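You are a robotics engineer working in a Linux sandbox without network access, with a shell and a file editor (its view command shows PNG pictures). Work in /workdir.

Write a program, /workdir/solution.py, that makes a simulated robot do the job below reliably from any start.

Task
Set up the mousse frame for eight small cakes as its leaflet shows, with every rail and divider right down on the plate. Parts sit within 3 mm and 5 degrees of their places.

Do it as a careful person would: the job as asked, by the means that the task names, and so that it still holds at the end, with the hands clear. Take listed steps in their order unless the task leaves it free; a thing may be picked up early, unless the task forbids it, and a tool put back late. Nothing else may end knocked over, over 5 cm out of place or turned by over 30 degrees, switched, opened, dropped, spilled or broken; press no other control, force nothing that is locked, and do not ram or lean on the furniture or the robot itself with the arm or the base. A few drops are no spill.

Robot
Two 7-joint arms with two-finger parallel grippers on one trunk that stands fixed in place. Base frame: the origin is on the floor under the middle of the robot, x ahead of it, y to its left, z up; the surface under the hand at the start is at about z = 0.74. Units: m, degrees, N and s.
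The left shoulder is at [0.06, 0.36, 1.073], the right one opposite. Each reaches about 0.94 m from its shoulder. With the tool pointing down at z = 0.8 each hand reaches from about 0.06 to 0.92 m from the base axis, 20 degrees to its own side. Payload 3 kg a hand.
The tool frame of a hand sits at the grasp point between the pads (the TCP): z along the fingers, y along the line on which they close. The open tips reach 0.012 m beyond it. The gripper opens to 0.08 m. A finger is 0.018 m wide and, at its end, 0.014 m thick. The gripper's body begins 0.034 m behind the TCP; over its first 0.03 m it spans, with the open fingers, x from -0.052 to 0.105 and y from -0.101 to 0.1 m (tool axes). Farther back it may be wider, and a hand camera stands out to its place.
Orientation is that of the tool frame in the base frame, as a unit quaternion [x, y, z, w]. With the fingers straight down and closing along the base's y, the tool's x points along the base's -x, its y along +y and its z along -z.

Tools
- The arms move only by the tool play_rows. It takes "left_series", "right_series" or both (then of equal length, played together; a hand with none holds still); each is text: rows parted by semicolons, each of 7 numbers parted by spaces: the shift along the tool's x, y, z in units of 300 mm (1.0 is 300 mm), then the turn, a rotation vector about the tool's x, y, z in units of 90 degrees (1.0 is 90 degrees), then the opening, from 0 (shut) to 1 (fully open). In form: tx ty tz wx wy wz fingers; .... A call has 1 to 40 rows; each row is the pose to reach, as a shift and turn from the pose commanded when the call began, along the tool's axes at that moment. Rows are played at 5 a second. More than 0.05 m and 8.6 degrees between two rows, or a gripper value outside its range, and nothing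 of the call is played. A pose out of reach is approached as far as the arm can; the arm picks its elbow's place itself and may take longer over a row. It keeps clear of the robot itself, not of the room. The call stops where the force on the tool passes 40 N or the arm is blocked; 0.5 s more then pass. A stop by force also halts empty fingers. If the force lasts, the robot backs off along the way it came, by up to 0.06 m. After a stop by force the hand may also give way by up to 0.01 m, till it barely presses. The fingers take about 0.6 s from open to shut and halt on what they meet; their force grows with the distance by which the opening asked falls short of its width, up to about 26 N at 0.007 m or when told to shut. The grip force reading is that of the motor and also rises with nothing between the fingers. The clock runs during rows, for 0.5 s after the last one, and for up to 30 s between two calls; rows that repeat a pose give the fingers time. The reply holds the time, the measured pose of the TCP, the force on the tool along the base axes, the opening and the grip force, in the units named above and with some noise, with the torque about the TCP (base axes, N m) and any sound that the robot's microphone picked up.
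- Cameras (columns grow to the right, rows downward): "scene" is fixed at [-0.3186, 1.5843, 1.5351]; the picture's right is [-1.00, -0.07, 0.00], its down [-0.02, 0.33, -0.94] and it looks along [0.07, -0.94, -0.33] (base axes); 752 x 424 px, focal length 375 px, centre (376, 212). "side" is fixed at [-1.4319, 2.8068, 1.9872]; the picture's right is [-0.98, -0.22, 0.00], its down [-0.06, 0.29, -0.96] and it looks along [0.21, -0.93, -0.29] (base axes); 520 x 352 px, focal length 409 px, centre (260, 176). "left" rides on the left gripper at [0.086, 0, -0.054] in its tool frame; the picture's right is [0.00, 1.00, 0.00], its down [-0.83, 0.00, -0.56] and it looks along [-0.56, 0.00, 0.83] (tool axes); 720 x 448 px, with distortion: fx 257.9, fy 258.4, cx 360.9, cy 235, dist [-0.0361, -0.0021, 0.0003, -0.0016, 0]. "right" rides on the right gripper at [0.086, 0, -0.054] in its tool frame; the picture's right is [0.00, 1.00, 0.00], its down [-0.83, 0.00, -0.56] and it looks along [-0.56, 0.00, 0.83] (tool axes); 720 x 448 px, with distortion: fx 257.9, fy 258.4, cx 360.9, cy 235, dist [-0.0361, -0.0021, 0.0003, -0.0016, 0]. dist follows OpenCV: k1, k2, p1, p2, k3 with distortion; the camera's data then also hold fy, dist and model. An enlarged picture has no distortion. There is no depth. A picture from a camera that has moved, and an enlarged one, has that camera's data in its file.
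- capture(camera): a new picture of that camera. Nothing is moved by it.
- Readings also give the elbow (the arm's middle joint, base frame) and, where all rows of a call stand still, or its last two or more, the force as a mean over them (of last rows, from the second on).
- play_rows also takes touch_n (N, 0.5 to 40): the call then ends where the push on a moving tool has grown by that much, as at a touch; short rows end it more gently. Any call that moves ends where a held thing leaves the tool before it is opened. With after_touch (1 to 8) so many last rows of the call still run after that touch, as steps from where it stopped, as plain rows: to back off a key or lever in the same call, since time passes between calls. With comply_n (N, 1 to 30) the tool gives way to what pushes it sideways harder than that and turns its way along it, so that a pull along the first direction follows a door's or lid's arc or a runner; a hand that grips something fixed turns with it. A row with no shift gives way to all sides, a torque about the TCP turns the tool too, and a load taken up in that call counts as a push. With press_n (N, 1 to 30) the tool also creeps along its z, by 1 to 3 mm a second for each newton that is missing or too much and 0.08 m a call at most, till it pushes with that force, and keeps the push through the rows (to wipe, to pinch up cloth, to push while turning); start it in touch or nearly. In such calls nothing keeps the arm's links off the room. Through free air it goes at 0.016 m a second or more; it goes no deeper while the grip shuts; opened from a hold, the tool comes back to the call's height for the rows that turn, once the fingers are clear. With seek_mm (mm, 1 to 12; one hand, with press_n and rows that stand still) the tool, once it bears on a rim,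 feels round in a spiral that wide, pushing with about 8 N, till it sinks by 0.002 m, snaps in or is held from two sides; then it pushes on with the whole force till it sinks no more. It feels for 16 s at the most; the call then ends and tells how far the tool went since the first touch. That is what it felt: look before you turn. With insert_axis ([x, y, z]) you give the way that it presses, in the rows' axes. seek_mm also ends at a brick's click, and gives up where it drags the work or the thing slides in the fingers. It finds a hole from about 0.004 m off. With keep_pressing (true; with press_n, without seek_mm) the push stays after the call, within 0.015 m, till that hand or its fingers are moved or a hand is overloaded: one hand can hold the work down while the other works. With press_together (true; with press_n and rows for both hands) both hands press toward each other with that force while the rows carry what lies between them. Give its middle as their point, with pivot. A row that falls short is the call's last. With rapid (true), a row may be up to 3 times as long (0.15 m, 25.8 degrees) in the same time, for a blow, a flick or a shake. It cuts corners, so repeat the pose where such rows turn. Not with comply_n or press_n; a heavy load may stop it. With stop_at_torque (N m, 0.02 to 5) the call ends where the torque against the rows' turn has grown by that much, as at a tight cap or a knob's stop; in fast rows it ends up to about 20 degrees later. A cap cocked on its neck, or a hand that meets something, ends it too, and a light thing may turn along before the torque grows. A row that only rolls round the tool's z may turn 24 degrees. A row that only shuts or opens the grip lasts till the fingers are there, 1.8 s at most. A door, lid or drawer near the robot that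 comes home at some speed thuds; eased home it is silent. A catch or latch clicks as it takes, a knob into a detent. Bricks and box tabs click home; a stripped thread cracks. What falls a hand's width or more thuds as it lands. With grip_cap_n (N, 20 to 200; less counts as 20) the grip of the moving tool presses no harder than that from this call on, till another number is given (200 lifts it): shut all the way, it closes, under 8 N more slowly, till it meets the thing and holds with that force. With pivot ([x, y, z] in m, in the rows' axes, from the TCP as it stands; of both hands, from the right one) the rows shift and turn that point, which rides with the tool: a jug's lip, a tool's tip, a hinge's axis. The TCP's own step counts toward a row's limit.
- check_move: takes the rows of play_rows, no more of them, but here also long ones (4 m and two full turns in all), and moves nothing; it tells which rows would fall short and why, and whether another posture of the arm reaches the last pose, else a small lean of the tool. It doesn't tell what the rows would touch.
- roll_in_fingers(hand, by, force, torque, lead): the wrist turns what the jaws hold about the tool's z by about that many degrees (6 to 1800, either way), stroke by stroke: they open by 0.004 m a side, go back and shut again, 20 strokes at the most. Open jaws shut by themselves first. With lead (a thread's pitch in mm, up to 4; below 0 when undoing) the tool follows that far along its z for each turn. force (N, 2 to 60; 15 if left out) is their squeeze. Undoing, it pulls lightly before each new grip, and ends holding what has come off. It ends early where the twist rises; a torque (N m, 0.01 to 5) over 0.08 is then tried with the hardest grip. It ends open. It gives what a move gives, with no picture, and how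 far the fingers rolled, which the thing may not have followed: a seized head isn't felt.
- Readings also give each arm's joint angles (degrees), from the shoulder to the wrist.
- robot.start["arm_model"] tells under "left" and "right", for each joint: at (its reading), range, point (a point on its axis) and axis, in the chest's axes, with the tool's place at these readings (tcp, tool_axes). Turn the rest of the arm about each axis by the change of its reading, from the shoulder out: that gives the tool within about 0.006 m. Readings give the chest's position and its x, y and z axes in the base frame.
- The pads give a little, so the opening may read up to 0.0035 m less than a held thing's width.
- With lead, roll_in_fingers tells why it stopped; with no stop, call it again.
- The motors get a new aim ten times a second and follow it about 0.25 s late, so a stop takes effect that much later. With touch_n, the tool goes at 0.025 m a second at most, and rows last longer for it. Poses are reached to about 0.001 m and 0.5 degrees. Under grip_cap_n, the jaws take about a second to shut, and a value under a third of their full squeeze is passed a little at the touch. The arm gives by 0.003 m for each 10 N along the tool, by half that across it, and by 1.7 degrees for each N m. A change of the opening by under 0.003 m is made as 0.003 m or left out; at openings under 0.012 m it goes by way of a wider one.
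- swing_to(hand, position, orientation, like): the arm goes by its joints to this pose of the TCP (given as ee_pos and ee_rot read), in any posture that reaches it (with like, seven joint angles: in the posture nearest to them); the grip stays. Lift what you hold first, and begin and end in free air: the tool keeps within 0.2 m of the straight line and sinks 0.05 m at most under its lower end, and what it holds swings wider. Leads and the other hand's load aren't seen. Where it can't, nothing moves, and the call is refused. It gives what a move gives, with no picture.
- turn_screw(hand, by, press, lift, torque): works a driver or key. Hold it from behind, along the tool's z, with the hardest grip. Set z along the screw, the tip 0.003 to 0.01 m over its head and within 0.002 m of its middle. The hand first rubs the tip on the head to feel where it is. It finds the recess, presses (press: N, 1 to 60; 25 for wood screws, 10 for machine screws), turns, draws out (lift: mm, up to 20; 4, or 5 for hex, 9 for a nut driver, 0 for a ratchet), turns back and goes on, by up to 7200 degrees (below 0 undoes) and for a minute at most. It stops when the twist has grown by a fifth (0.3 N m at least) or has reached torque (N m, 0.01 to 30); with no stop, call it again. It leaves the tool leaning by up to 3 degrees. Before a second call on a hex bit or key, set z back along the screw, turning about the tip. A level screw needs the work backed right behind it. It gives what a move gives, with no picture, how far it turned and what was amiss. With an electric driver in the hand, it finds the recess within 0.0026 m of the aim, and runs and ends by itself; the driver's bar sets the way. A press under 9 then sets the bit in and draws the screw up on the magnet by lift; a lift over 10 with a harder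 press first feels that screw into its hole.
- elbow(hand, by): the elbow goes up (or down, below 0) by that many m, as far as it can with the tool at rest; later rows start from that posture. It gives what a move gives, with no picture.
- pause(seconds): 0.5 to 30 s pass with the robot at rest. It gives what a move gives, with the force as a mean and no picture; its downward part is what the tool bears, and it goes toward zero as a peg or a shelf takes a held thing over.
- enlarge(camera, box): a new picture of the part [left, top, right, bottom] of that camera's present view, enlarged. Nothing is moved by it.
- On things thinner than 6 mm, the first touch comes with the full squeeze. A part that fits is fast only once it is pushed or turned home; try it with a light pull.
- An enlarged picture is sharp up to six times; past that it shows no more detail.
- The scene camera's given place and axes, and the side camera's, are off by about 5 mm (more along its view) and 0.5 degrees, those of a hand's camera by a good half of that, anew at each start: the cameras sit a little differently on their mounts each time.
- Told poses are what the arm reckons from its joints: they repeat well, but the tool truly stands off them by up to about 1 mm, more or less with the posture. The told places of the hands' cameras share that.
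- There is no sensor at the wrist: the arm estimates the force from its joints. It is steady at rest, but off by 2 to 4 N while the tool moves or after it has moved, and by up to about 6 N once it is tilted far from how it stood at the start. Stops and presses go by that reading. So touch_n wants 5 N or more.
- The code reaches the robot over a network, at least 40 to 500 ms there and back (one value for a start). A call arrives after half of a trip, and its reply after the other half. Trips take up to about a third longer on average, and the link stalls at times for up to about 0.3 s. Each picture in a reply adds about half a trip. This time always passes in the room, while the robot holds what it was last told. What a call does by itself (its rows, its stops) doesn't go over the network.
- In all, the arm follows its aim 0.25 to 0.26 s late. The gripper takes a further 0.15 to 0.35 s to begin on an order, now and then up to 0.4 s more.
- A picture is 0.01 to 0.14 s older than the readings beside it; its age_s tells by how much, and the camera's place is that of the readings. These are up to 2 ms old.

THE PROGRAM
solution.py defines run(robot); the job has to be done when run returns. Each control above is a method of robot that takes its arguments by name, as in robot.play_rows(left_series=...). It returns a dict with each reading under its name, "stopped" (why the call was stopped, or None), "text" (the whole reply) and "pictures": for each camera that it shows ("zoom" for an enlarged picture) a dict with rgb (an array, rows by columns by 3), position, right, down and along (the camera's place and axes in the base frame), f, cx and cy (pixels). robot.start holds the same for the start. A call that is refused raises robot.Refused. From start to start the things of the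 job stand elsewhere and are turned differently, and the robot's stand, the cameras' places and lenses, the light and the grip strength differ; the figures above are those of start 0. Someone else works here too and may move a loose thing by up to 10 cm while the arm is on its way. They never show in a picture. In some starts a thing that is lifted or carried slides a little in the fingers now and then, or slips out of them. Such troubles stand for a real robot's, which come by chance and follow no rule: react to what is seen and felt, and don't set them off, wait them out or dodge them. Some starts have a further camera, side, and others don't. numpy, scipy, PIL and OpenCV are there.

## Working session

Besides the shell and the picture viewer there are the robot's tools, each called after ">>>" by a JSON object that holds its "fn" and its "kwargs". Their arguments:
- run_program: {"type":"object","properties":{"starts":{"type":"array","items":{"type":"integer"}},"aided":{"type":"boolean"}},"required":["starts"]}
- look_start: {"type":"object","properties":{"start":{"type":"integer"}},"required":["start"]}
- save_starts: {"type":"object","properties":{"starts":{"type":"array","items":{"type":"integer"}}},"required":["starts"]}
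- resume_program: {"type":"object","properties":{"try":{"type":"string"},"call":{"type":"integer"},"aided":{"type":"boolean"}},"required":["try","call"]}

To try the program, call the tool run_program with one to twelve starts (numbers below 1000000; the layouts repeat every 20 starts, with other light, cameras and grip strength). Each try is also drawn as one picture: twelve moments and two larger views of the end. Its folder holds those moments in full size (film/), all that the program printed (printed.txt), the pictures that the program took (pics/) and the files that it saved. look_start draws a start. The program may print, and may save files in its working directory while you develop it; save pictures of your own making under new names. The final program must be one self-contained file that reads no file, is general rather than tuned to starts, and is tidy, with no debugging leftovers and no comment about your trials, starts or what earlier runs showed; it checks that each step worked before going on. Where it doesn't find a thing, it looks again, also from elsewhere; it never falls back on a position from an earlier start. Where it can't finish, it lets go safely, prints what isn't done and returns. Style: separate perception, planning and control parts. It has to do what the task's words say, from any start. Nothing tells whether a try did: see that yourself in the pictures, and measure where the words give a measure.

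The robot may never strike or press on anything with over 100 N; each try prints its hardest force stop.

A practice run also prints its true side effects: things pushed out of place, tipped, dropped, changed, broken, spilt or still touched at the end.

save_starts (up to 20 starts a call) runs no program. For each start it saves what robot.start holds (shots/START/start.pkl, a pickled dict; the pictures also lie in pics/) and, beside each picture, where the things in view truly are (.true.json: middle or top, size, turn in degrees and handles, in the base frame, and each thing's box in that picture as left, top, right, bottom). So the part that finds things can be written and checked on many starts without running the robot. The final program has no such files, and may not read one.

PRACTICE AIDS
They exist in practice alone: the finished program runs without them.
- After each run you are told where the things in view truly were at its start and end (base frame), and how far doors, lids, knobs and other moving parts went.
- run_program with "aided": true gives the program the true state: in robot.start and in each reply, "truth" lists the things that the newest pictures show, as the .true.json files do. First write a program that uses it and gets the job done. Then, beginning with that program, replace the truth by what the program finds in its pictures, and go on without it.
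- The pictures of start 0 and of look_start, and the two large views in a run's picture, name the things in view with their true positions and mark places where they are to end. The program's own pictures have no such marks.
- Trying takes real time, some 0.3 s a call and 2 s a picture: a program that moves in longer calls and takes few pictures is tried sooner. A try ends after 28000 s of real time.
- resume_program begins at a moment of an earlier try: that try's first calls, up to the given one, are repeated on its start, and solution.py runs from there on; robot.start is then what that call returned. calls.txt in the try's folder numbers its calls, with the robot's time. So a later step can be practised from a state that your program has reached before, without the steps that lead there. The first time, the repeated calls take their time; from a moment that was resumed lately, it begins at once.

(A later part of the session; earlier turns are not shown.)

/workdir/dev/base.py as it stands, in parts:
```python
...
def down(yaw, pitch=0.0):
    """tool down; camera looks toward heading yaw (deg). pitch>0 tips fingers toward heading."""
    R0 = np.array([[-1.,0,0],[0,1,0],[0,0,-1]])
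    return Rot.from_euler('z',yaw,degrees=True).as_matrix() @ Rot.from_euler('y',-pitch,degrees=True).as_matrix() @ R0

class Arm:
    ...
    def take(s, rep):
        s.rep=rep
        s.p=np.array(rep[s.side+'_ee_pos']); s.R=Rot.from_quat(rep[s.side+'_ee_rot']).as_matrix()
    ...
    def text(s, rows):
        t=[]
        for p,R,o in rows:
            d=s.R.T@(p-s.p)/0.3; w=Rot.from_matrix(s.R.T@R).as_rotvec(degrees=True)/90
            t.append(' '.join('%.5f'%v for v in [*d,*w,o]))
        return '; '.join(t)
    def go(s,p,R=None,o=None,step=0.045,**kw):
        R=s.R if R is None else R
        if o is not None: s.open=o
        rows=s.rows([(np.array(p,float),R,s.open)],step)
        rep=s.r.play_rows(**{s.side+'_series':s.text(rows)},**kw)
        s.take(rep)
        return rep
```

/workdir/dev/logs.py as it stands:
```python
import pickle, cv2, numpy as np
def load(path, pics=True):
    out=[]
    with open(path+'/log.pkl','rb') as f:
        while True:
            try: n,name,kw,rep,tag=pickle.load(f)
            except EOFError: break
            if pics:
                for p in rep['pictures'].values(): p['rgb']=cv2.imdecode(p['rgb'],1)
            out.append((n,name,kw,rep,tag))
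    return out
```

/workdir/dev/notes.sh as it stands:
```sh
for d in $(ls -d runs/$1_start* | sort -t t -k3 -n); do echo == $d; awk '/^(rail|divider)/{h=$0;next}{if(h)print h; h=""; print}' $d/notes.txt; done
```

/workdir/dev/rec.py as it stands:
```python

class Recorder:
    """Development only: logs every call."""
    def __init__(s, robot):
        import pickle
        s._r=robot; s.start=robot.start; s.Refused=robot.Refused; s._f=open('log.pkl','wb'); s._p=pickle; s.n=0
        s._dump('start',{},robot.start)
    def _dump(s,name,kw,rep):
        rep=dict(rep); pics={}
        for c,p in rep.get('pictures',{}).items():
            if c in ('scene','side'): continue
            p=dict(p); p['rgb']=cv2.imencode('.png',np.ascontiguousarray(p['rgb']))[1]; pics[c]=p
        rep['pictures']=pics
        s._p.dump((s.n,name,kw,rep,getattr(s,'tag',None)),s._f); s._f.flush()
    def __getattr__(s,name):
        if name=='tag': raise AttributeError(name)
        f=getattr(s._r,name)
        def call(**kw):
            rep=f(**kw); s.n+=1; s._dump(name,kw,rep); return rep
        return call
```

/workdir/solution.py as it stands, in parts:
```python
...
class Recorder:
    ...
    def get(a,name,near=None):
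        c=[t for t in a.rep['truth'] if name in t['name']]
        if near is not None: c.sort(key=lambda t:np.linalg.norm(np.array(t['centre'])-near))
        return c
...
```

>>> {"fn": "run_program", "kwargs": {"starts": [0,3,4,10,20,23,24,30], "aided": true}}

```text
start 0: the program ran to its end; ended at 138 s after 85 calls; force stops 0; side effects: none; picture: runs/006_start0/film.png
truly, at the start (base frame, m): mousse frame plate middle [0.575, 0.051, 0.754], turned -155.0 degrees; long silver rail middle [0.535, 0.354, 0.766], turned -9.0 degrees; long silver rail middle [0.529, 0.319, 0.766], turned -9.0 degrees; long silver rail middle [0.524, 0.283, 0.766], turned -9.0 degrees; teal divider middle [0.638, -0.156, 0.766], turned 16.0 degrees; teal divider middle [0.648, -0.191, 0.766], turned 16.0 degrees; teal divider middle [0.658, -0.225, 0.766], turned 16.0 degrees; teal divider middle [0.668, -0.26, 0.766], turned 16.0 degrees; teal divider middle [0.678, -0.294, 0.766], turned 16.0 degrees; short drying rack middle [0.658, -0.225, 0.749], turned -74.0 degrees; blue bridge bar middle [0.575, -0.48, 0.744], turned -90.0 degrees; strainer disc middle [0.46, -0.5, 0.752], turned -90.0 degrees; long drying rack middle [0.529, 0.319, 0.749], turned -99.0 degrees; frame leaflet middle [0.86, 0.136, 0.873], turned -85.0 degrees; red knob middle [0.64, -0.5, 0.754], turned 90.0 degrees
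truly, at the end (base frame, m): mousse frame plate middle [0.575, 0.051, 0.754], turned -155.0 degrees; long silver rail middle [0.576, 0.051, 0.769], turned 25.0 degrees; long silver rail middle [0.553, 0.097, 0.769], turned 25.0 degrees; long silver rail middle [0.597, 0.003, 0.769], turned 25.0 degrees; teal divider middle [0.575, 0.05, 0.769], turned -65.0 degrees; teal divider middle [0.636, -0.101, 0.76], turned -7.0 degrees; teal divider middle [0.532, 0.03, 0.769], turned -65.0 degrees; teal divider middle [0.662, 0.092, 0.769], turned -65.0 degrees; teal divider middle [0.489, 0.009, 0.769], turned -65.0 degrees; long drying rack middle [0.529, 0.319, 0.749], turned -99.0 degrees; short drying rack middle [0.658, -0.225, 0.749], turned -74.0 degrees; frame leaflet middle [0.86, 0.136, 0.873], turned -85.0 degrees

start 3: the program ran to its end; ended at 166 s after 85 calls; force stops 0; side effects: none; picture: runs/006_start3/film.png
truly, at the start (base frame, m): mousse frame plate middle [0.496, 0.049, 0.754], turned -172.0 degrees; long silver rail middle [0.466, 0.274, 0.766], turned 5.0 degrees; long silver rail middle [0.469, 0.238, 0.766], turned 5.0 degrees; long silver rail middle [0.473, 0.203, 0.766], turned 5.0 degrees; teal divider middle [0.512, -0.113, 0.766], turned 26.0 degrees; teal divider middle [0.528, -0.145, 0.766], turned 26.0 degrees; teal divider middle [0.543, -0.177, 0.766], turned 26.0 degrees; teal divider middle [0.559, -0.21, 0.766], turned 26.0 degrees; teal divider middle [0.575, -0.242, 0.766], turned 26.0 degrees; long drying rack middle [0.469, 0.238, 0.749], turned -85.0 degrees; short drying rack middle [0.543, -0.177, 0.749], turned -64.0 degrees; blue bridge bar middle [0.525, -0.48, 0.744], turned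 -90.0 degrees; red knob middle [0.59, -0.5, 0.754], turned 90.0 degrees; strainer disc middle [0.41, -0.5, 0.752], turned -90.0 degrees; frame leaflet middle [0.789, 0.115, 0.873], turned -92.0 degrees; glaze depositor middle [0.455, -0.69, 0.842], turned -90.0 degrees
truly, at the end (base frame, m): mousse frame plate middle [0.496, 0.049, 0.754], turned -172.0 degrees; long silver rail middle [0.496, 0.049, 0.769], turned 8.0 degrees; long silver rail middle [0.489, 0.101, 0.769], turned 8.0 degrees; long silver rail middle [0.503, -0.002, 0.769], turned 8.0 degrees; teal divider middle [0.496, 0.049, 0.769], turned -82.0 degrees; teal divider middle [0.544, 0.056, 0.769], turned -82.0 degrees; teal divider middle [0.449, 0.042, 0.769], turned -82.0 degrees; teal divider middle [0.591, 0.063, 0.769], turned -82.0 degrees; teal divider middle [0.569, -0.117, 0.758], turned 29.0 degrees; short drying rack middle [0.543, -0.177, 0.749], turned -64.0 degrees; long drying rack middle [0.469, 0.239, 0.749], turned -85.0 degrees; frame leaflet middle [0.789, 0.115, 0.873], turned -92.0 degrees; blue bridge bar middle [0.525, -0.48, 0.744], turned -90.0 degrees; strainer disc middle [0.41, -0.5, 0.752], turned -90.0 degrees; red knob middle [0.59, -0.5, 0.754], turned 90.0 degrees

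start 4: the program ran to its end; ended at 145 s after 85 calls; force stops 0; side effects: none; picture: runs/006_start4/film.png
truly, at the start (base frame, m): mousse frame plate middle [0.499, 0.056, 0.754], turned 97.0 degrees; long silver rail middle [0.63, 0.37, 0.766], turned -10.0 degrees; long silver rail middle [0.624, 0.335, 0.766], turned -10.0 degrees; long silver rail middle [0.618, 0.299, 0.766], turned -10.0 degrees; teal divider middle [0.442, -0.138, 0.766], turned 0.0 degrees; teal divider middle [0.442, -0.174, 0.766], turned 0.0 degrees; teal divider middle [0.442, -0.21, 0.766], turned 0.0 degrees; teal divider middle [0.442, -0.246, 0.766], turned 0.0 degrees; teal divider middle [0.442, -0.282, 0.766], turned 0.0 degrees; short drying rack middle [0.442, -0.21, 0.749], turned -90.0 degrees; long drying rack middle [0.624, 0.335, 0.749], turned -100.0 degrees; frame leaflet middle [0.81, -0.073, 0.873], turned -96.0 degrees; blue bridge bar middle [0.575, -0.48, 0.744], turned -90.0 degrees; red knob middle [0.64, -0.5, 0.754], turned 90.0 degrees; strainer disc middle [0.46, -0.5, 0.752], turned -90.0 degrees
truly, at the end (base frame, m): mousse frame plate middle [0.499, 0.056, 0.754], turned 97.0 degrees; long silver rail middle [0.499, 0.056, 0.769], turned -83.0 degrees; long silver rail middle [0.551, 0.062, 0.769], turned -83.0 degrees; long silver rail middle [0.447, 0.05, 0.769], turned -83.0 degrees; teal divider middle [0.461, -0.071, 0.789], turned 2.0 degrees; teal divider middle [0.505, 0.008, 0.769], turned 6.0 degrees; teal divider middle [0.494, 0.103, 0.769], turned 6.0 degrees; teal divider middle [0.511, -0.04, 0.769], turned 6.0 degrees; teal divider middle [0.487, 0.151, 0.769], turned 6.0 degrees; long drying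 rack middle [0.624, 0.335, 0.749], turned -100.0 degrees; short drying rack middle [0.442, -0.21, 0.749], turned -90.0 degrees; frame leaflet middle [0.81, -0.073, 0.873], turned -96.0 degrees

start 10: the program ran to its end; ended at 146 s after 85 calls; force stops 0; side effects: none; picture: runs/006_start10/film.png
truly, at the start (base frame, m): mousse frame plate middle [0.557, 0.1, 0.754], turned 82.0 degrees; long silver rail middle [0.549, 0.392, 0.766], turned 21.0 degrees; long silver rail middle [0.561, 0.359, 0.766], turned 21.0 degrees; long silver rail middle [0.574, 0.325, 0.766], turned 21.0 degrees; teal divider middle [0.41, -0.103, 0.766], turned 38.0 degrees; teal divider middle [0.432, -0.131, 0.766], turned 38.0 degrees; teal divider middle [0.454, -0.16, 0.766], turned 38.0 degrees; teal divider middle [0.477, -0.188, 0.766], turned 38.0 degrees; teal divider middle [0.499, -0.217, 0.766], turned 38.0 degrees; long drying rack middle [0.561, 0.359, 0.749], turned -69.0 degrees; short drying rack middle [0.454, -0.16, 0.749], turned -52.0 degrees; red knob middle [0.59, -0.45, 0.754], turned 90.0 degrees; blue bridge bar middle [0.525, -0.43, 0.744], turned -90.0 degrees; frame leaflet middle [0.818, 0.031, 0.873], turned -75.0 degrees; strainer disc middle [0.41, -0.45, 0.752], turned -90.0 degrees
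truly, at the end (base frame, m): mousse frame plate middle [0.557, 0.1, 0.754], turned 82.0 degrees; long silver rail middle [0.557, 0.1, 0.769], turned 82.0 degrees; long silver rail middle [0.506, 0.107, 0.769], turned 82.0 degrees; long silver rail middle [0.561, 0.369, 0.76], turned 19.0 degrees; teal divider middle [0.557, 0.1, 0.769], turned -8.0 degrees; teal divider middle [0.563, 0.148, 0.769], turned -7.0 degrees; teal divider middle [0.551, 0.053, 0.769], turned -8.0 degrees; teal divider middle [0.57, 0.195, 0.769], turned -7.0 degrees; teal divider middle [0.546, 0.004, 0.785], turned -5.0 degrees; short drying rack middle [0.455, -0.16, 0.749], turned -52.0 degrees; frame leaflet middle [0.818, 0.031, 0.873], turned -75.0 degrees; long drying rack middle [0.561, 0.359, 0.749], turned -69.0 degrees

start 20: the program ran to its end; ended at 148 s after 85 calls; force stops 0; side effects: none; picture: runs/006_start20/film.png
truly, at the start (base frame, m): mousse frame plate middle [0.575, 0.051, 0.754], turned -155.0 degrees; long silver rail middle [0.535, 0.354, 0.766], turned -9.0 degrees; long silver rail middle [0.529, 0.319, 0.766], turned -9.0 degrees; long silver rail middle [0.524, 0.283, 0.766], turned -9.0 degrees; teal divider middle [0.638, -0.156, 0.766], turned 16.0 degrees; teal divider middle [0.648, -0.191, 0.766], turned 16.0 degrees; teal divider middle [0.658, -0.225, 0.766], turned 16.0 degrees; teal divider middle [0.668, -0.26, 0.766], turned 16.0 degrees; teal divider middle [0.678, -0.294, 0.766], turned 16.0 degrees; long drying rack middle [0.529, 0.319, 0.749], turned -99.0 degrees; frame leaflet middle [0.86, 0.136, 0.873], turned -85.0 degrees; short drying rack middle [0.658, -0.225, 0.749], turned -74.0 degrees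; blue bridge bar middle [0.575, -0.48, 0.744], turned -90.0 degrees; strainer disc middle [0.46, -0.5, 0.752], turned -90.0 degrees; red knob middle [0.64, -0.5, 0.754], turned 90.0 degrees
truly, at the end (base frame, m): mousse frame plate middle [0.575, 0.051, 0.754], turned -155.0 degrees; long silver rail middle [0.575, 0.05, 0.769], turned 25.0 degrees; long silver rail middle [0.553, 0.097, 0.769], turned 25.0 degrees; long silver rail middle [0.597, 0.003, 0.769], turned 25.0 degrees; teal divider middle [0.575, 0.05, 0.769], turned -65.0 degrees; teal divider middle [0.641, -0.053, 0.747], turned -19.0 degrees; teal divider middle [0.532, 0.03, 0.769], turned -65.0 degrees; teal divider middle [0.662, 0.091, 0.769], turned -65.0 degrees; teal divider middle [0.489, 0.008, 0.783], turned -65.0 degrees; long drying rack middle [0.53, 0.32, 0.749], turned -99.0 degrees; short drying rack middle [0.658, -0.225, 0.749], turned -74.0 degrees; frame leaflet middle [0.86, 0.136, 0.873], turned -85.0 degrees

start 23: the program ran to its end; ended at 139 s after 90 calls; force stops 0; side effects: none; picture: runs/006_start23/film.png
truly, at the start (base frame, m): mousse frame plate middle [0.496, 0.049, 0.754], turned -172.0 degrees; long silver rail middle [0.466, 0.274, 0.766], turned 5.0 degrees; long silver rail middle [0.469, 0.238, 0.766], turned 5.0 degrees; long silver rail middle [0.473, 0.203, 0.766], turned 5.0 degrees; teal divider middle [0.512, -0.113, 0.766], turned 26.0 degrees; teal divider middle [0.528, -0.145, 0.766], turned 26.0 degrees; teal divider middle [0.543, -0.177, 0.766], turned 26.0 degrees; teal divider middle [0.559, -0.21, 0.766], turned 26.0 degrees; teal divider middle [0.575, -0.242, 0.766], turned 26.0 degrees;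 short drying rack middle [0.543, -0.177, 0.749], turned -64.0 degrees; frame leaflet middle [0.789, 0.115, 0.873], turned -92.0 degrees; blue bridge bar middle [0.525, -0.48, 0.744], turned -90.0 degrees; red knob middle [0.59, -0.5, 0.754], turned 90.0 degrees; strainer disc middle [0.41, -0.5, 0.752], turned -90.0 degrees; long drying rack middle [0.469, 0.238, 0.749], turned -85.0 degrees
truly, at the end (base frame, m): mousse frame plate middle [0.495, 0.053, 0.754], turned -172.0 degrees; long silver rail middle [0.495, 0.053, 0.769], turned 8.0 degrees; long silver rail middle [0.488, 0.104, 0.769], turned 8.0 degrees; long silver rail middle [0.401, 0.423, 0.76], turned 0.0 degrees; teal divider middle [0.495, 0.053, 0.769], turned -82.0 degrees; teal divider middle [0.542, 0.06, 0.769], turned -83.0 degrees; teal divider middle [0.447, 0.046, 0.769], turned -82.0 degrees; teal divider middle [0.59, 0.067, 0.769], turned -83.0 degrees; teal divider middle [0.399, 0.039, 0.769], turned -83.0 degrees; long drying rack middle [0.469, 0.239, 0.749], turned -85.0 degrees; short drying rack middle [0.543, -0.177, 0.749], turned -64.0 degrees; frame leaflet middle [0.789, 0.115, 0.873], turned -92.0 degrees

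start 24: the program ran to its end; ended at 127 s after 85 calls; force stops 0; side effects: none; picture: runs/006_start24/film.png
truly, at the start (base frame, m): mousse frame plate middle [0.499, 0.056, 0.754], turned 97.0 degrees; long silver rail middle [0.63, 0.37, 0.766], turned -10.0 degrees; long silver rail middle [0.624, 0.335, 0.766], turned -10.0 degrees; long silver rail middle [0.618, 0.299, 0.766], turned -10.0 degrees; teal divider middle [0.442, -0.138, 0.766], turned 0.0 degrees; teal divider middle [0.442, -0.174, 0.766], turned 0.0 degrees; teal divider middle [0.442, -0.21, 0.766], turned 0.0 degrees; teal divider middle [0.442, -0.246, 0.766], turned 0.0 degrees; teal divider middle [0.442, -0.282, 0.766], turned 0.0 degrees; short drying rack middle [0.442, -0.21, 0.749], turned -90.0 degrees; blue bridge bar middle [0.575, -0.48, 0.744], turned -90.0 degrees; strainer disc middle [0.46, -0.5, 0.752], turned -90.0 degrees; red knob middle [0.64, -0.5, 0.754], turned 90.0 degrees; long drying rack middle [0.624, 0.335, 0.749], turned -100.0 degrees; frame leaflet middle [0.81, -0.073, 0.873], turned -96.0 degrees; glaze depositor middle [0.505, -0.69, 0.842], turned -90.0 degrees
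truly, at the end (base frame, m): mousse frame plate middle [0.499, 0.056, 0.754], turned 97.0 degrees; long silver rail middle [0.499, 0.056, 0.769], turned -83.0 degrees; long silver rail middle [0.622, 0.32, 0.76], turned -10.0 degrees; long silver rail middle [0.447, 0.049, 0.769], turned -83.0 degrees; teal divider middle [0.499, 0.056, 0.769], turned 7.0 degrees; teal divider middle [0.505, 0.008, 0.769], turned 7.0 degrees; teal divider middle [0.493, 0.104, 0.769], turned 7.0 degrees; teal divider middle [0.51, -0.039, 0.769], turned 7.0 degrees; teal divider middle [0.487, 0.152, 0.769], turned 8.0 degrees; long drying rack middle [0.623, 0.332, 0.749], turned -100.0 degrees; short drying rack middle [0.442, -0.21, 0.749], turned -90.0 degrees; frame leaflet middle [0.81, -0.073, 0.873], turned -96.0 degrees

start 30: the program ran to its end; ended at 133 s after 90 calls; force stops 0; side effects: none; picture: runs/006_start30/film.png
truly, at the start (base frame, m): mousse frame plate middle [0.557, 0.1, 0.754], turned 82.0 degrees; long silver rail middle [0.549, 0.392, 0.766], turned 21.0 degrees; long silver rail middle [0.561, 0.359, 0.766], turned 21.0 degrees; long silver rail middle [0.574, 0.325, 0.766], turned 21.0 degrees; teal divider middle [0.41, -0.103, 0.766], turned 38.0 degrees; teal divider middle [0.432, -0.131, 0.766], turned 38.0 degrees; teal divider middle [0.454, -0.16, 0.766], turned 38.0 degrees; teal divider middle [0.477, -0.188, 0.766], turned 38.0 degrees; teal divider middle [0.499, -0.217, 0.766], turned 38.0 degrees; long drying rack middle [0.561, 0.359, 0.749], turned -69.0 degrees; short drying rack middle [0.454, -0.16, 0.749], turned -52.0 degrees; blue bridge bar middle [0.525, -0.43, 0.744], turned -90.0 degrees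; red knob middle [0.59, -0.45, 0.754], turned 90.0 degrees; strainer disc middle [0.41, -0.45, 0.752], turned -90.0 degrees; frame leaflet middle [0.818, 0.031, 0.873], turned -75.0 degrees
truly, at the end (base frame, m): mousse frame plate middle [0.556, 0.1, 0.754], turned 82.0 degrees; long silver rail middle [0.556, 0.1, 0.769], turned 82.0 degrees; long silver rail middle [0.505, 0.107, 0.769], turned 82.0 degrees; long silver rail middle [0.608, 0.093, 0.769], turned 82.0 degrees; teal divider middle [0.556, 0.1, 0.769], turned -8.0 degrees; teal divider middle [0.562, 0.148, 0.769], turned -8.0 degrees; teal divider middle [0.55, 0.052, 0.769], turned -7.0 degrees; teal divider middle [0.568, 0.196, 0.769], turned -8.0 degrees; teal divider middle [0.544, 0.005, 0.769], turned -8.0 degrees; short drying rack middle [0.454, -0.16, 0.749], turned -52.0 degrees; frame leaflet middle [0.818, 0.031, 0.873], turned -75.0 degrees; long drying rack middle [0.561, 0.359, 0.749], turned -69.0 degrees
```

```bash
cd /workdir && sh dev/notes.sh 006
```

```text
== runs/006_start0
divider 0.048 0
    SLIDE 52 over [-12.7 -28.7 100.2] -7.0 0 [0.636, -0.101, 0.76] 0.0 stopped in row 6 (right hand): the held thing left
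LOST
divider -0.096 0
force 26.3
== runs/006_start3
divider -0.096 0
    SLIDE 85 over [-74.1  27.2 100.2] 29.0 90 [0.569, -0.116, 0.76] 0.0 stopped in row 7 (right hand): the held thing left
LOST
force 36.7
== runs/006_start4
divider 0 0
    SLIDE 41 over [ 23.9 -61.3  71.7] 2.0 9 [0.461, -0.071, 0.789] 0.0 stopped in row 4 (right hand): the held thing left
LOST
divider -0.096 0
force 41.3
== runs/006_start10
rail 0 -0.052
    SLIDE 28 lifted [-4.1 45.8 99.8] 19.0 90 [0.561, 0.369, 0.76] 0.0 stopped in row 3 (left hand): the held thing left 
    SLIDE 29 over [-0.3 52.  91.2] 82.0 0 [0.557, 0.1, 0.769] 0.0 
LOST
divider -0.096 0
   result [ 2.4 -0.9 16. ] -5.0 6 None
force 26.7
== runs/006_start20
rail 0 0.052
   result [-0.  -1.1  0. ] 25.0 0 stopped in row 7 (le
divider 0.048 0
    SLIDE 52 over [-19.8 -12.4 113.2] -19.0 87 [0.641, -0.053, 0.747] 0.0 stopped in row 7 (right hand): the held thing left
LOST
divider -0.096 0
   result [ 1.  -2.4 14. ] -65.0 6 None
force 23.2
== runs/006_start23
rail 0 0
    SLIDE 9 in [-0.5  0.5 -6.1] 8.0 4 [0.496, 0.049, 0.778] 0.0037 stopped in row 6 (left hand): the force on the too
   result [0. 0. 0.] 8.0 0 stopped in row 6 (le
rail 0 0.052
    SLIDE 20 in [-0.4  0.1 -6.2] 8.0 4 [0.488, 0.1, 0.778] 0.0037 stopped in row 6 (left hand): the force on the too
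   result [0.2 0.5 0. ] 8.0 0 stopped in row 6 (le
rail 0 -0.052
   result [-7.2 54.5  0. ] 8.0 0 None
divider -0.096 0
force 32.3
== runs/006_start24
rail 0 0.052
    SLIDE 17 lifted [  0.4 -16.3  96.6] -10.0 79 [0.621, 0.319, 0.763] 0.0 stopped in row 3 (left hand): the held thing left 
    SLIDE 18 over [ -0.8 -51.2  90.8] -83.0 0 [0.499, 0.056, 0.769] 0.0 
LOST
rail 0 -0.052
   down stopped [0.6176 0.2967 0.7782]
    SLIDE 22 grip [ 0.3  0.3 12.3] -10.0 0 [0.617, 0.297, 0.766] 0.0039 
    SLIDE 23 lifted [ 0.1  0.4 12.2] -10.0 0 [0.617, 0.297, 0.848] 0.0039 
    SLIDE 24 over [ 0.1 -0.1 12.3] -83.0 0 [0.446, 0.051, 0.847] 0.0039 
    SLIDE 25 hover [-0.4  0.4 12.4] -83.0 0 [0.448, 0.049, 0.797] 0.0039 
    SLIDE 26 in [ 0.5 -0.1 12.2] -83.0 0 [0.447, 0.05, 0.769] 0.0039 
divider 0 0
   result [0. 1. 0.] 7.0 2 None
divider 0.096 0
   result [-0.7  0.3  0. ] 7.0 2 None
divider -0.096 0
    SLIDE 79 lifted [-0.4  0.1 14.3] 0.0 1 [0.442, -0.282, 0.846] 0.0034 
    SLIDE 80 over [ 0.5  1.2 14.9] 7.0 1 [0.486, 0.153, 0.845] 0.0034 
    SLIDE 81 hover [-0.1  1.  14.3] 7.0 1 [0.488, 0.151, 0.816] 0.0034 
    SLIDE 82 in [ 0.   0.7 14.7] 7.0 1 [0.487, 0.151, 0.787] 0.0034 
   result [-0.3  0.7  0. ] 8.0 3 None
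force 28.7
== runs/006_start30
divider 0.096 0
   result [-1.4  0.9  0. ] -8.0 2 None
divider -0.096 0
force 42.2
```

```bash
cd /workdir && python3 -c "
import sys; sys.path.insert(0,'dev')
from logs import *
last={}
for n,name,kw,rep,tag in load(f'runs/006_start23',False):
    if n<36: 
        t=[(t['centre'],t['yaw'],t['tilt']) for t in rep['truth'] if 'rail' in t['name'] or 'plate' in t['name']]
        print(n,rep.get('time_s'),rep.get('left_ee_pos'),rep.get('left_finger_gap'),[x for i,x in enumerate(t) if x!=last.get(i)],(rep['stopped'] or '')[:90],[l for l in rep['text'].split('\n') if not l.startswith(('left','right','chest','time','stopped'))])
        last=dict(enumerate(t))
" | tail -18
python3 -c "
import sys; sys.path.insert(0,'dev')
from logs import *
import glob
for d in glob.glob('runs/00[56]*'):
  for n,name,kw,rep,tag in load(d,False):
    x=[l for l in rep['text'].split('\n') if not l.startswith(('left','right','chest','time','stopped'))]
    if x: print(d,n,x)
" | head -20
```

```text
18 26.4 [0.4895, 0.1004, 0.8606] 0.0039 [([0.49, 0.101, 0.866], 8.0, 0)]  []
19 27.3 [0.4874, 0.0996, 0.7914] 0.0039 [([0.488, 0.1, 0.797], 7.0, 1)]  []
20 29.1 [0.4877, 0.0998, 0.7718] 0.0037 [([0.488, 0.1, 0.778], 8.0, 4)] stopped in row 6 (left hand): the force on the tool changed by as much as was asked; the c []
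21 30.4 [0.488, 0.0999, 0.7716] 0.0057 [([0.489, 0.101, 0.769], 8.0, 0)]  []
22 31.4 [0.488, 0.0999, 0.7716] 0.0117 []  []
23 32.5 [0.4888, 0.0997, 0.8704] 0.0117 []  []
24 33.7 [0.4722, 0.2031, 0.8699] 0.0147 []  []
25 34.6 [0.4733, 0.203, 0.8105] 0.0147 []  []
26 37.2 [0.4734, 0.2035, 0.7606] 0.0147 []  []
27 38.1 [0.4731, 0.2037, 0.7606] 0.0034 [([0.472, 0.204, 0.766], 5.0, 1)]  []
28 39.3 [0.4725, 0.2024, 0.8592] 0.0036 [([0.472, 0.203, 0.865], 5.0, 1)]  []
29 40.8 [0.5024, -0.003, 0.8611] 0.0036 [([0.502, -0.002, 0.867], 7.0, 1)]  []
30 41.8 [0.5046, -0.0033, 0.7919] 0.0036 [([0.504, -0.003, 0.798], 8.0, 1)]  []
31 43.8 [0.504, -0.0027, 0.7633] 0.0036 [([0.504, -0.002, 0.769], 8.0, 1)]  []
32 45.5 [0.5036, -0.0013, 0.7633] 0.0076 [([0.495, 0.052, 0.754], -172.0, 0), ([0.496, 0.052, 0.769], 8.0, 0), ([0.488, 0.104, 0.769], 8.0, 0), ([0.503, 0.001, 0.769], 8.0, 1)]  []
33 46.6 [0.5039, -0.0029, 0.7633] 0.0117 [([0.495, 0.053, 0.754], -172.0, 0), ([0.503, 0.002, 0.769], 8.0, 3)]  []
34 47.8 [0.5024, -0.0021, 0.8675] 0.0115 [([0.502, 0.002, 0.873], 8.0, 3)]  []
35 51.3 [0.4032, 0.4207, 0.9982] 0.0115 [([0.403, 0.425, 1.004], 0.0, 4)]  []
runs/006_start23 70 ['heard: thud']
runs/006_start0 52 ['heard: thud']
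runs/006_start20 52 ['heard: thud']
runs/006_start30 0 ['head pan, tilt: [11.3, 51.8]']
runs/006_start30 1 ['head pan, tilt: [11.3, 51.8]']
runs/006_start30 2 ['head pan, tilt: [11.3, 51.8]']
runs/006_start30 3 ['head pan, tilt: [11.3, 51.8]']
runs/006_start30 4 ['head pan, tilt: [11.3, 51.8]']
runs/006_start30 5 ['head pan, tilt: [11.3, 51.8]']
runs/006_start30 6 ['head pan, tilt: [11.3, 51.8]']
runs/006_start30 7 ['head pan, tilt: [11.3, 51.8]']
runs/006_start30 8 ['head pan, tilt: [11.3, 51.8]']
runs/006_start30 9 ['head pan, tilt: [11.3, 51.8]']
runs/006_start30 10 ['head pan, tilt: [11.3, 51.8]']
runs/006_start30 11 ['head pan, tilt: [11.3, 51.8]']
runs/006_start30 12 ['head pan, tilt: [11.3, 51.8]']
runs/006_start30 13 ['head pan, tilt: [11.3, 51.8]']
runs/006_start30 14 ['head pan, tilt: [11.3, 51.8]']
runs/006_start30 15 ['head pan, tilt: [11.3, 51.8]']
runs/006_start30 16 ['head pan, tilt: [11.3, 51.8]']
```

```bash
cd /workdir && python3 -c "
import sys; sys.path.insert(0,'dev')
from logs import *
ims=[]
for s,tags in ((1,[('hover rail',1),('hover divider',1)]),(2,[('hover rail',2),('hover divider',4)]),(3,[('pick rail',0),('after divider',3)])):
    L=load(f'runs/004_start{s}')
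    for tg,k in tags:
        e=[e for e in L if e[4]==tg][k]
        ims.append(list(e[3]['pictures'].values())[0]['rgb'][::-1,::-1,::-1])
cv2.imwrite('dev/a.png',np.vstack([np.hstack(ims[i:i+2]) for i in (0,2,4)]))
"
```

```text
(no output)
```

View /workdir/dev/a.png

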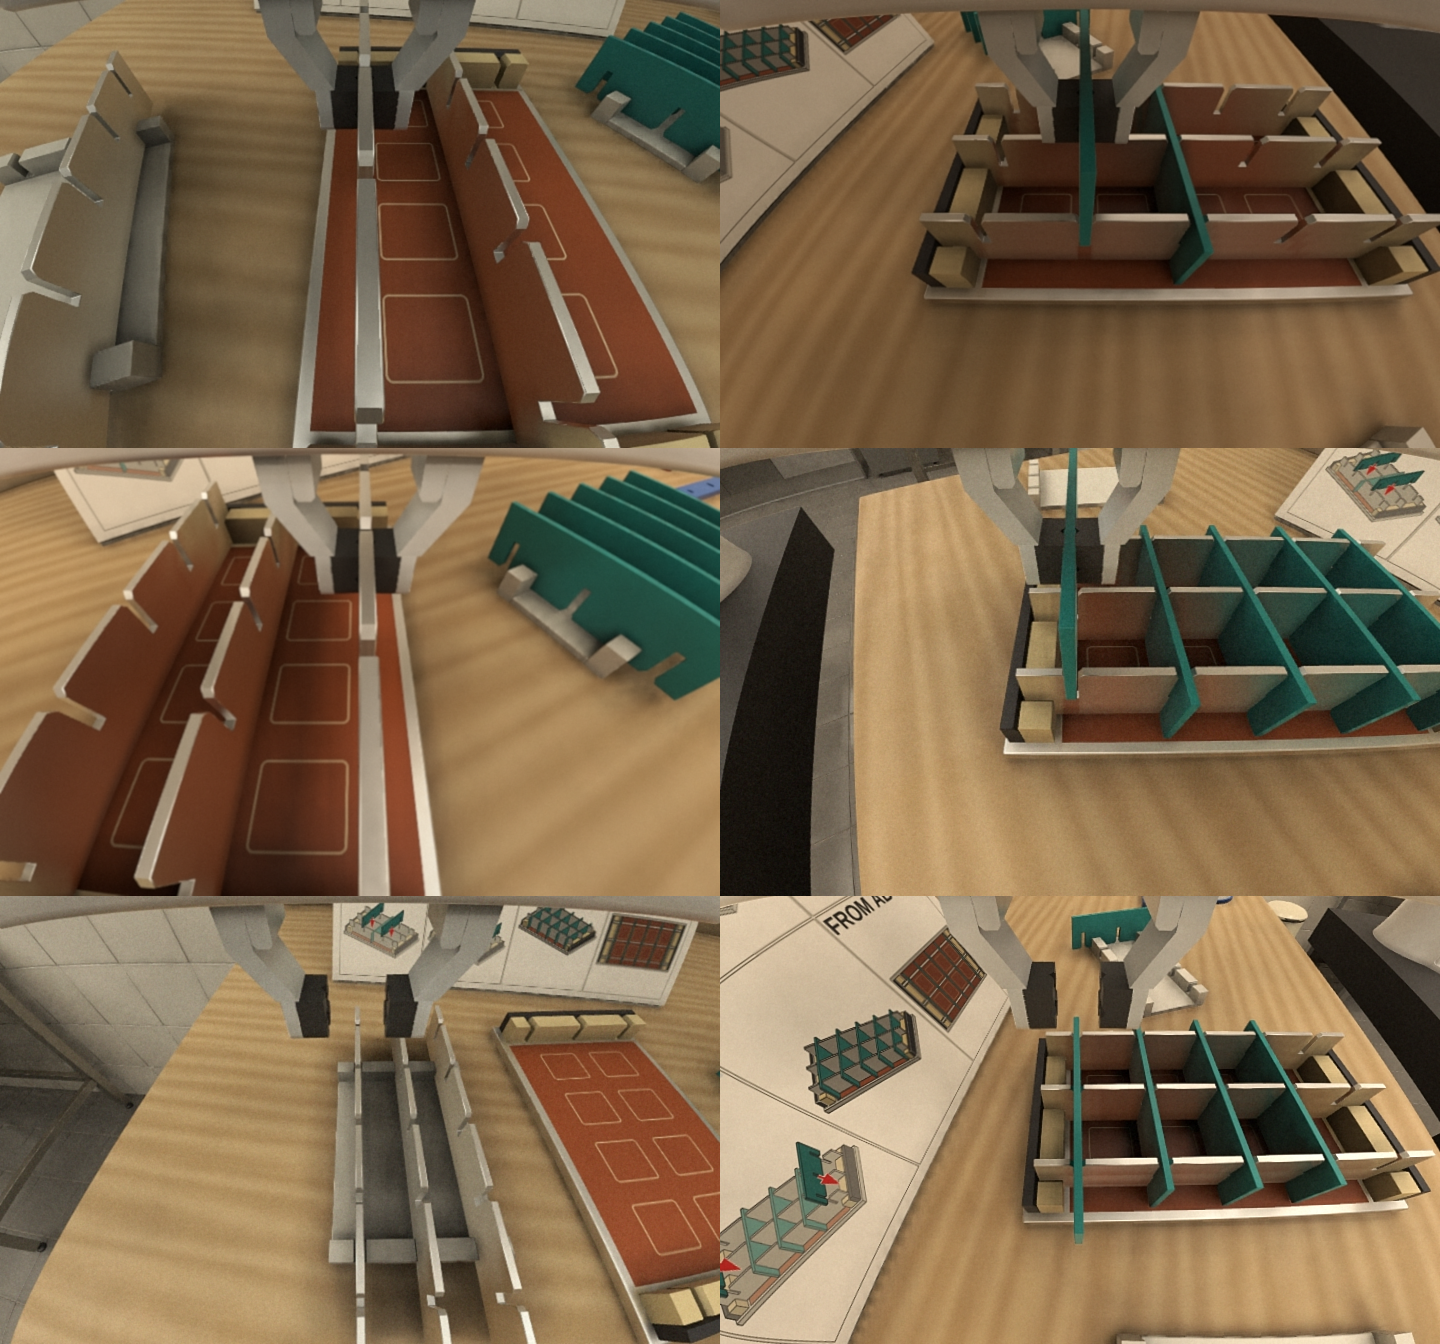

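```bash
cd /workdir && cat dev/base.py dev/rec.py > solution.py && cat >> solution.py <<'EOF'

def wrap(a): return (a+90)%180-90
CAM=np.array([0.086,0,-0.054])
def run(robot):
    robot=Recorder(robot)
    rng=np.random.default_rng(int(robot.start['left_ee_pos'][0]*1e4))
    L=Arm(robot,'left'); R=Arm(robot,'right')
    def cap(a,tag):
        robot.tag=tag; rep=robot.capture(camera=a.side); robot.tag=None
        for t in rep['truth']: pass
        a.rep=dict(a.rep,truth=rep['truth'])
    def get(a,name,near=None):
        c=[t for t in a.rep['truth'] if name in t['name']]
        if near is not None: c.sort(key=lambda t:np.linalg.norm(np.array(t['centre'])-near))
        return c
    def hd(y): return np.array([np.cos(np.radians(y)),np.sin(np.radians(y)),0])
    def look(a,cam,heading,pitch,tag):
        Rm=down(heading,pitch); a.go(np.array(cam)-Rm@CAM,Rm,o=1.0); cap(a,tag)
    def park(a): a.go([0.35,0.45 if a is L else -0.45,1.02],down(0))
    park(R)
    look(L,[0.5,0.2,1.12],0,-22,'survey')
    def calib(a):
        sg=1 if a is L else -1
        for h,p,d,z in ((0,-25,0.0,0.25),(-70*sg,-5,0.09,0.19),(60*sg,-5,0.09,0.19),(0,5,0.13,0.15)):
            c=np.array(get(a,'plate')[0]['centre']); look(a,c-hd(h)*d+[0,0,z],h,p,'calib')
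    calib(L)
    if abs(robot.start['left_ee_pos'][0]-0.549)<0.001:
        L.go([0.45,0.12,0.98],Rot.from_euler('x',-90,degrees=True).as_matrix()@down(0),o=0.3)
        Rm=Rot.from_euler('x',90,degrees=True).as_matrix()@down(0,-34)
        R.go(np.array([0.45,-0.16,0.98])-Rm@CAM,Rm); cap(R,'hand front')
        L.go([0.45,0.12,0.92],down(0)); R.go(np.array([0.45,-0.16,0.99])-Rm@CAM,Rm); cap(R,'hand side')
        L.go([0.45,0.12,0.92],down(-90)); cap(R,'hand back')
        L.go([0.45,0.12,1.0],down(0)); park(R)
    todo=[('rail',0,0),('rail',0,.052),('rail',0,-.052),('divider',0,0),('divider',.048,0),('divider',-.048,0),('divider',.096,0),('divider',-.096,0)]
    drop={int(rng.integers(0,3)),int(rng.integers(3,8)),int(rng.integers(0,8))}
    for i,(name,px,py) in enumerate(todo):
        a=L if name=='rail' else R
        if i==3:
            park(L); look(R,[0.5,-0.2,1.12],0,-22,'survey'); calib(R)
        c=[q for q in get(a,name) if abs(q['centre'][2]-0.766)<0.0015 and q['tilt']<4]
        if not c: continue
        t=c[0]; y=wrap(t['yaw']); c=np.array(t['centre'])
        a.go([c[0],c[1],0.85],down(y),o=0.2); cap(a,'pick '+name)
        a.go([c[0],c[1],0.80],down(y)); a.go([c[0],c[1],0.768],down(y),touch_n=8)
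        robot.play_rows(**{a.side+'_series':'0 0 0 0 0 0 0'},grip_cap_n=20); a.open=0
        a.go([c[0],c[1],0.837],down(y)); cap(a,'held '+name)
        pl=get(a,'plate')[0]
        Y=wrap(pl['yaw']); y=Y if name=='rail' else wrap(Y+90)
        g=np.array(pl['centre'])+hd(Y)*px+hd(Y+90)*py
        rows=a.rows([(np.array([g[0],g[1],0.837]),down(y),0)],0.03)
        if i in drop:
            k=int(rng.integers(0,len(rows)))
            rows=rows[:k]+[(p,Rm,0.2) for p,Rm,o in rows[k:k+3]]
            a.take(robot.play_rows(**{a.side+'_series':a.text(rows)})); a.open=0.2
        else:
            a.take(robot.play_rows(**{a.side+'_series':a.text(rows)}))
        if i in drop or a.rep[a.side+'_finger_gap']<0.002:
            c=a.p.copy(); a.go(a.p+[0,0,0.08],o=1.0)
            for d in ([-.02,0],[-.07,.1],[-.07,-.1]):
                look(a,[min(c[0],0.58)+d[0],c[1]+d[1],0.99],0,-20,'stray '+name)
            continue
        t=get(a,name,a.p)[0]; g[2]=0.769
        a.go(a.p+g-np.array(t['centre'])+[0,0,0.026 if name=='rail' else 0.046],down(y)); cap(a,'hover '+name); t=get(a,name,a.p)[0]
        p=a.p+g-np.array(t['centre'])-[0,0,0.001]
        if name=='divider': p[2]=max(p[2],0.789+0.012+0.001)
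        a.go(p,down(y),touch_n=8,step=0.005)
        a.go(a.p,o=0.08); a.go(a.p,o=0.2); a.go([a.p[0],a.p[1],0.87]); cap(a,'after '+name)
EOF
```

```text
(no output)
```

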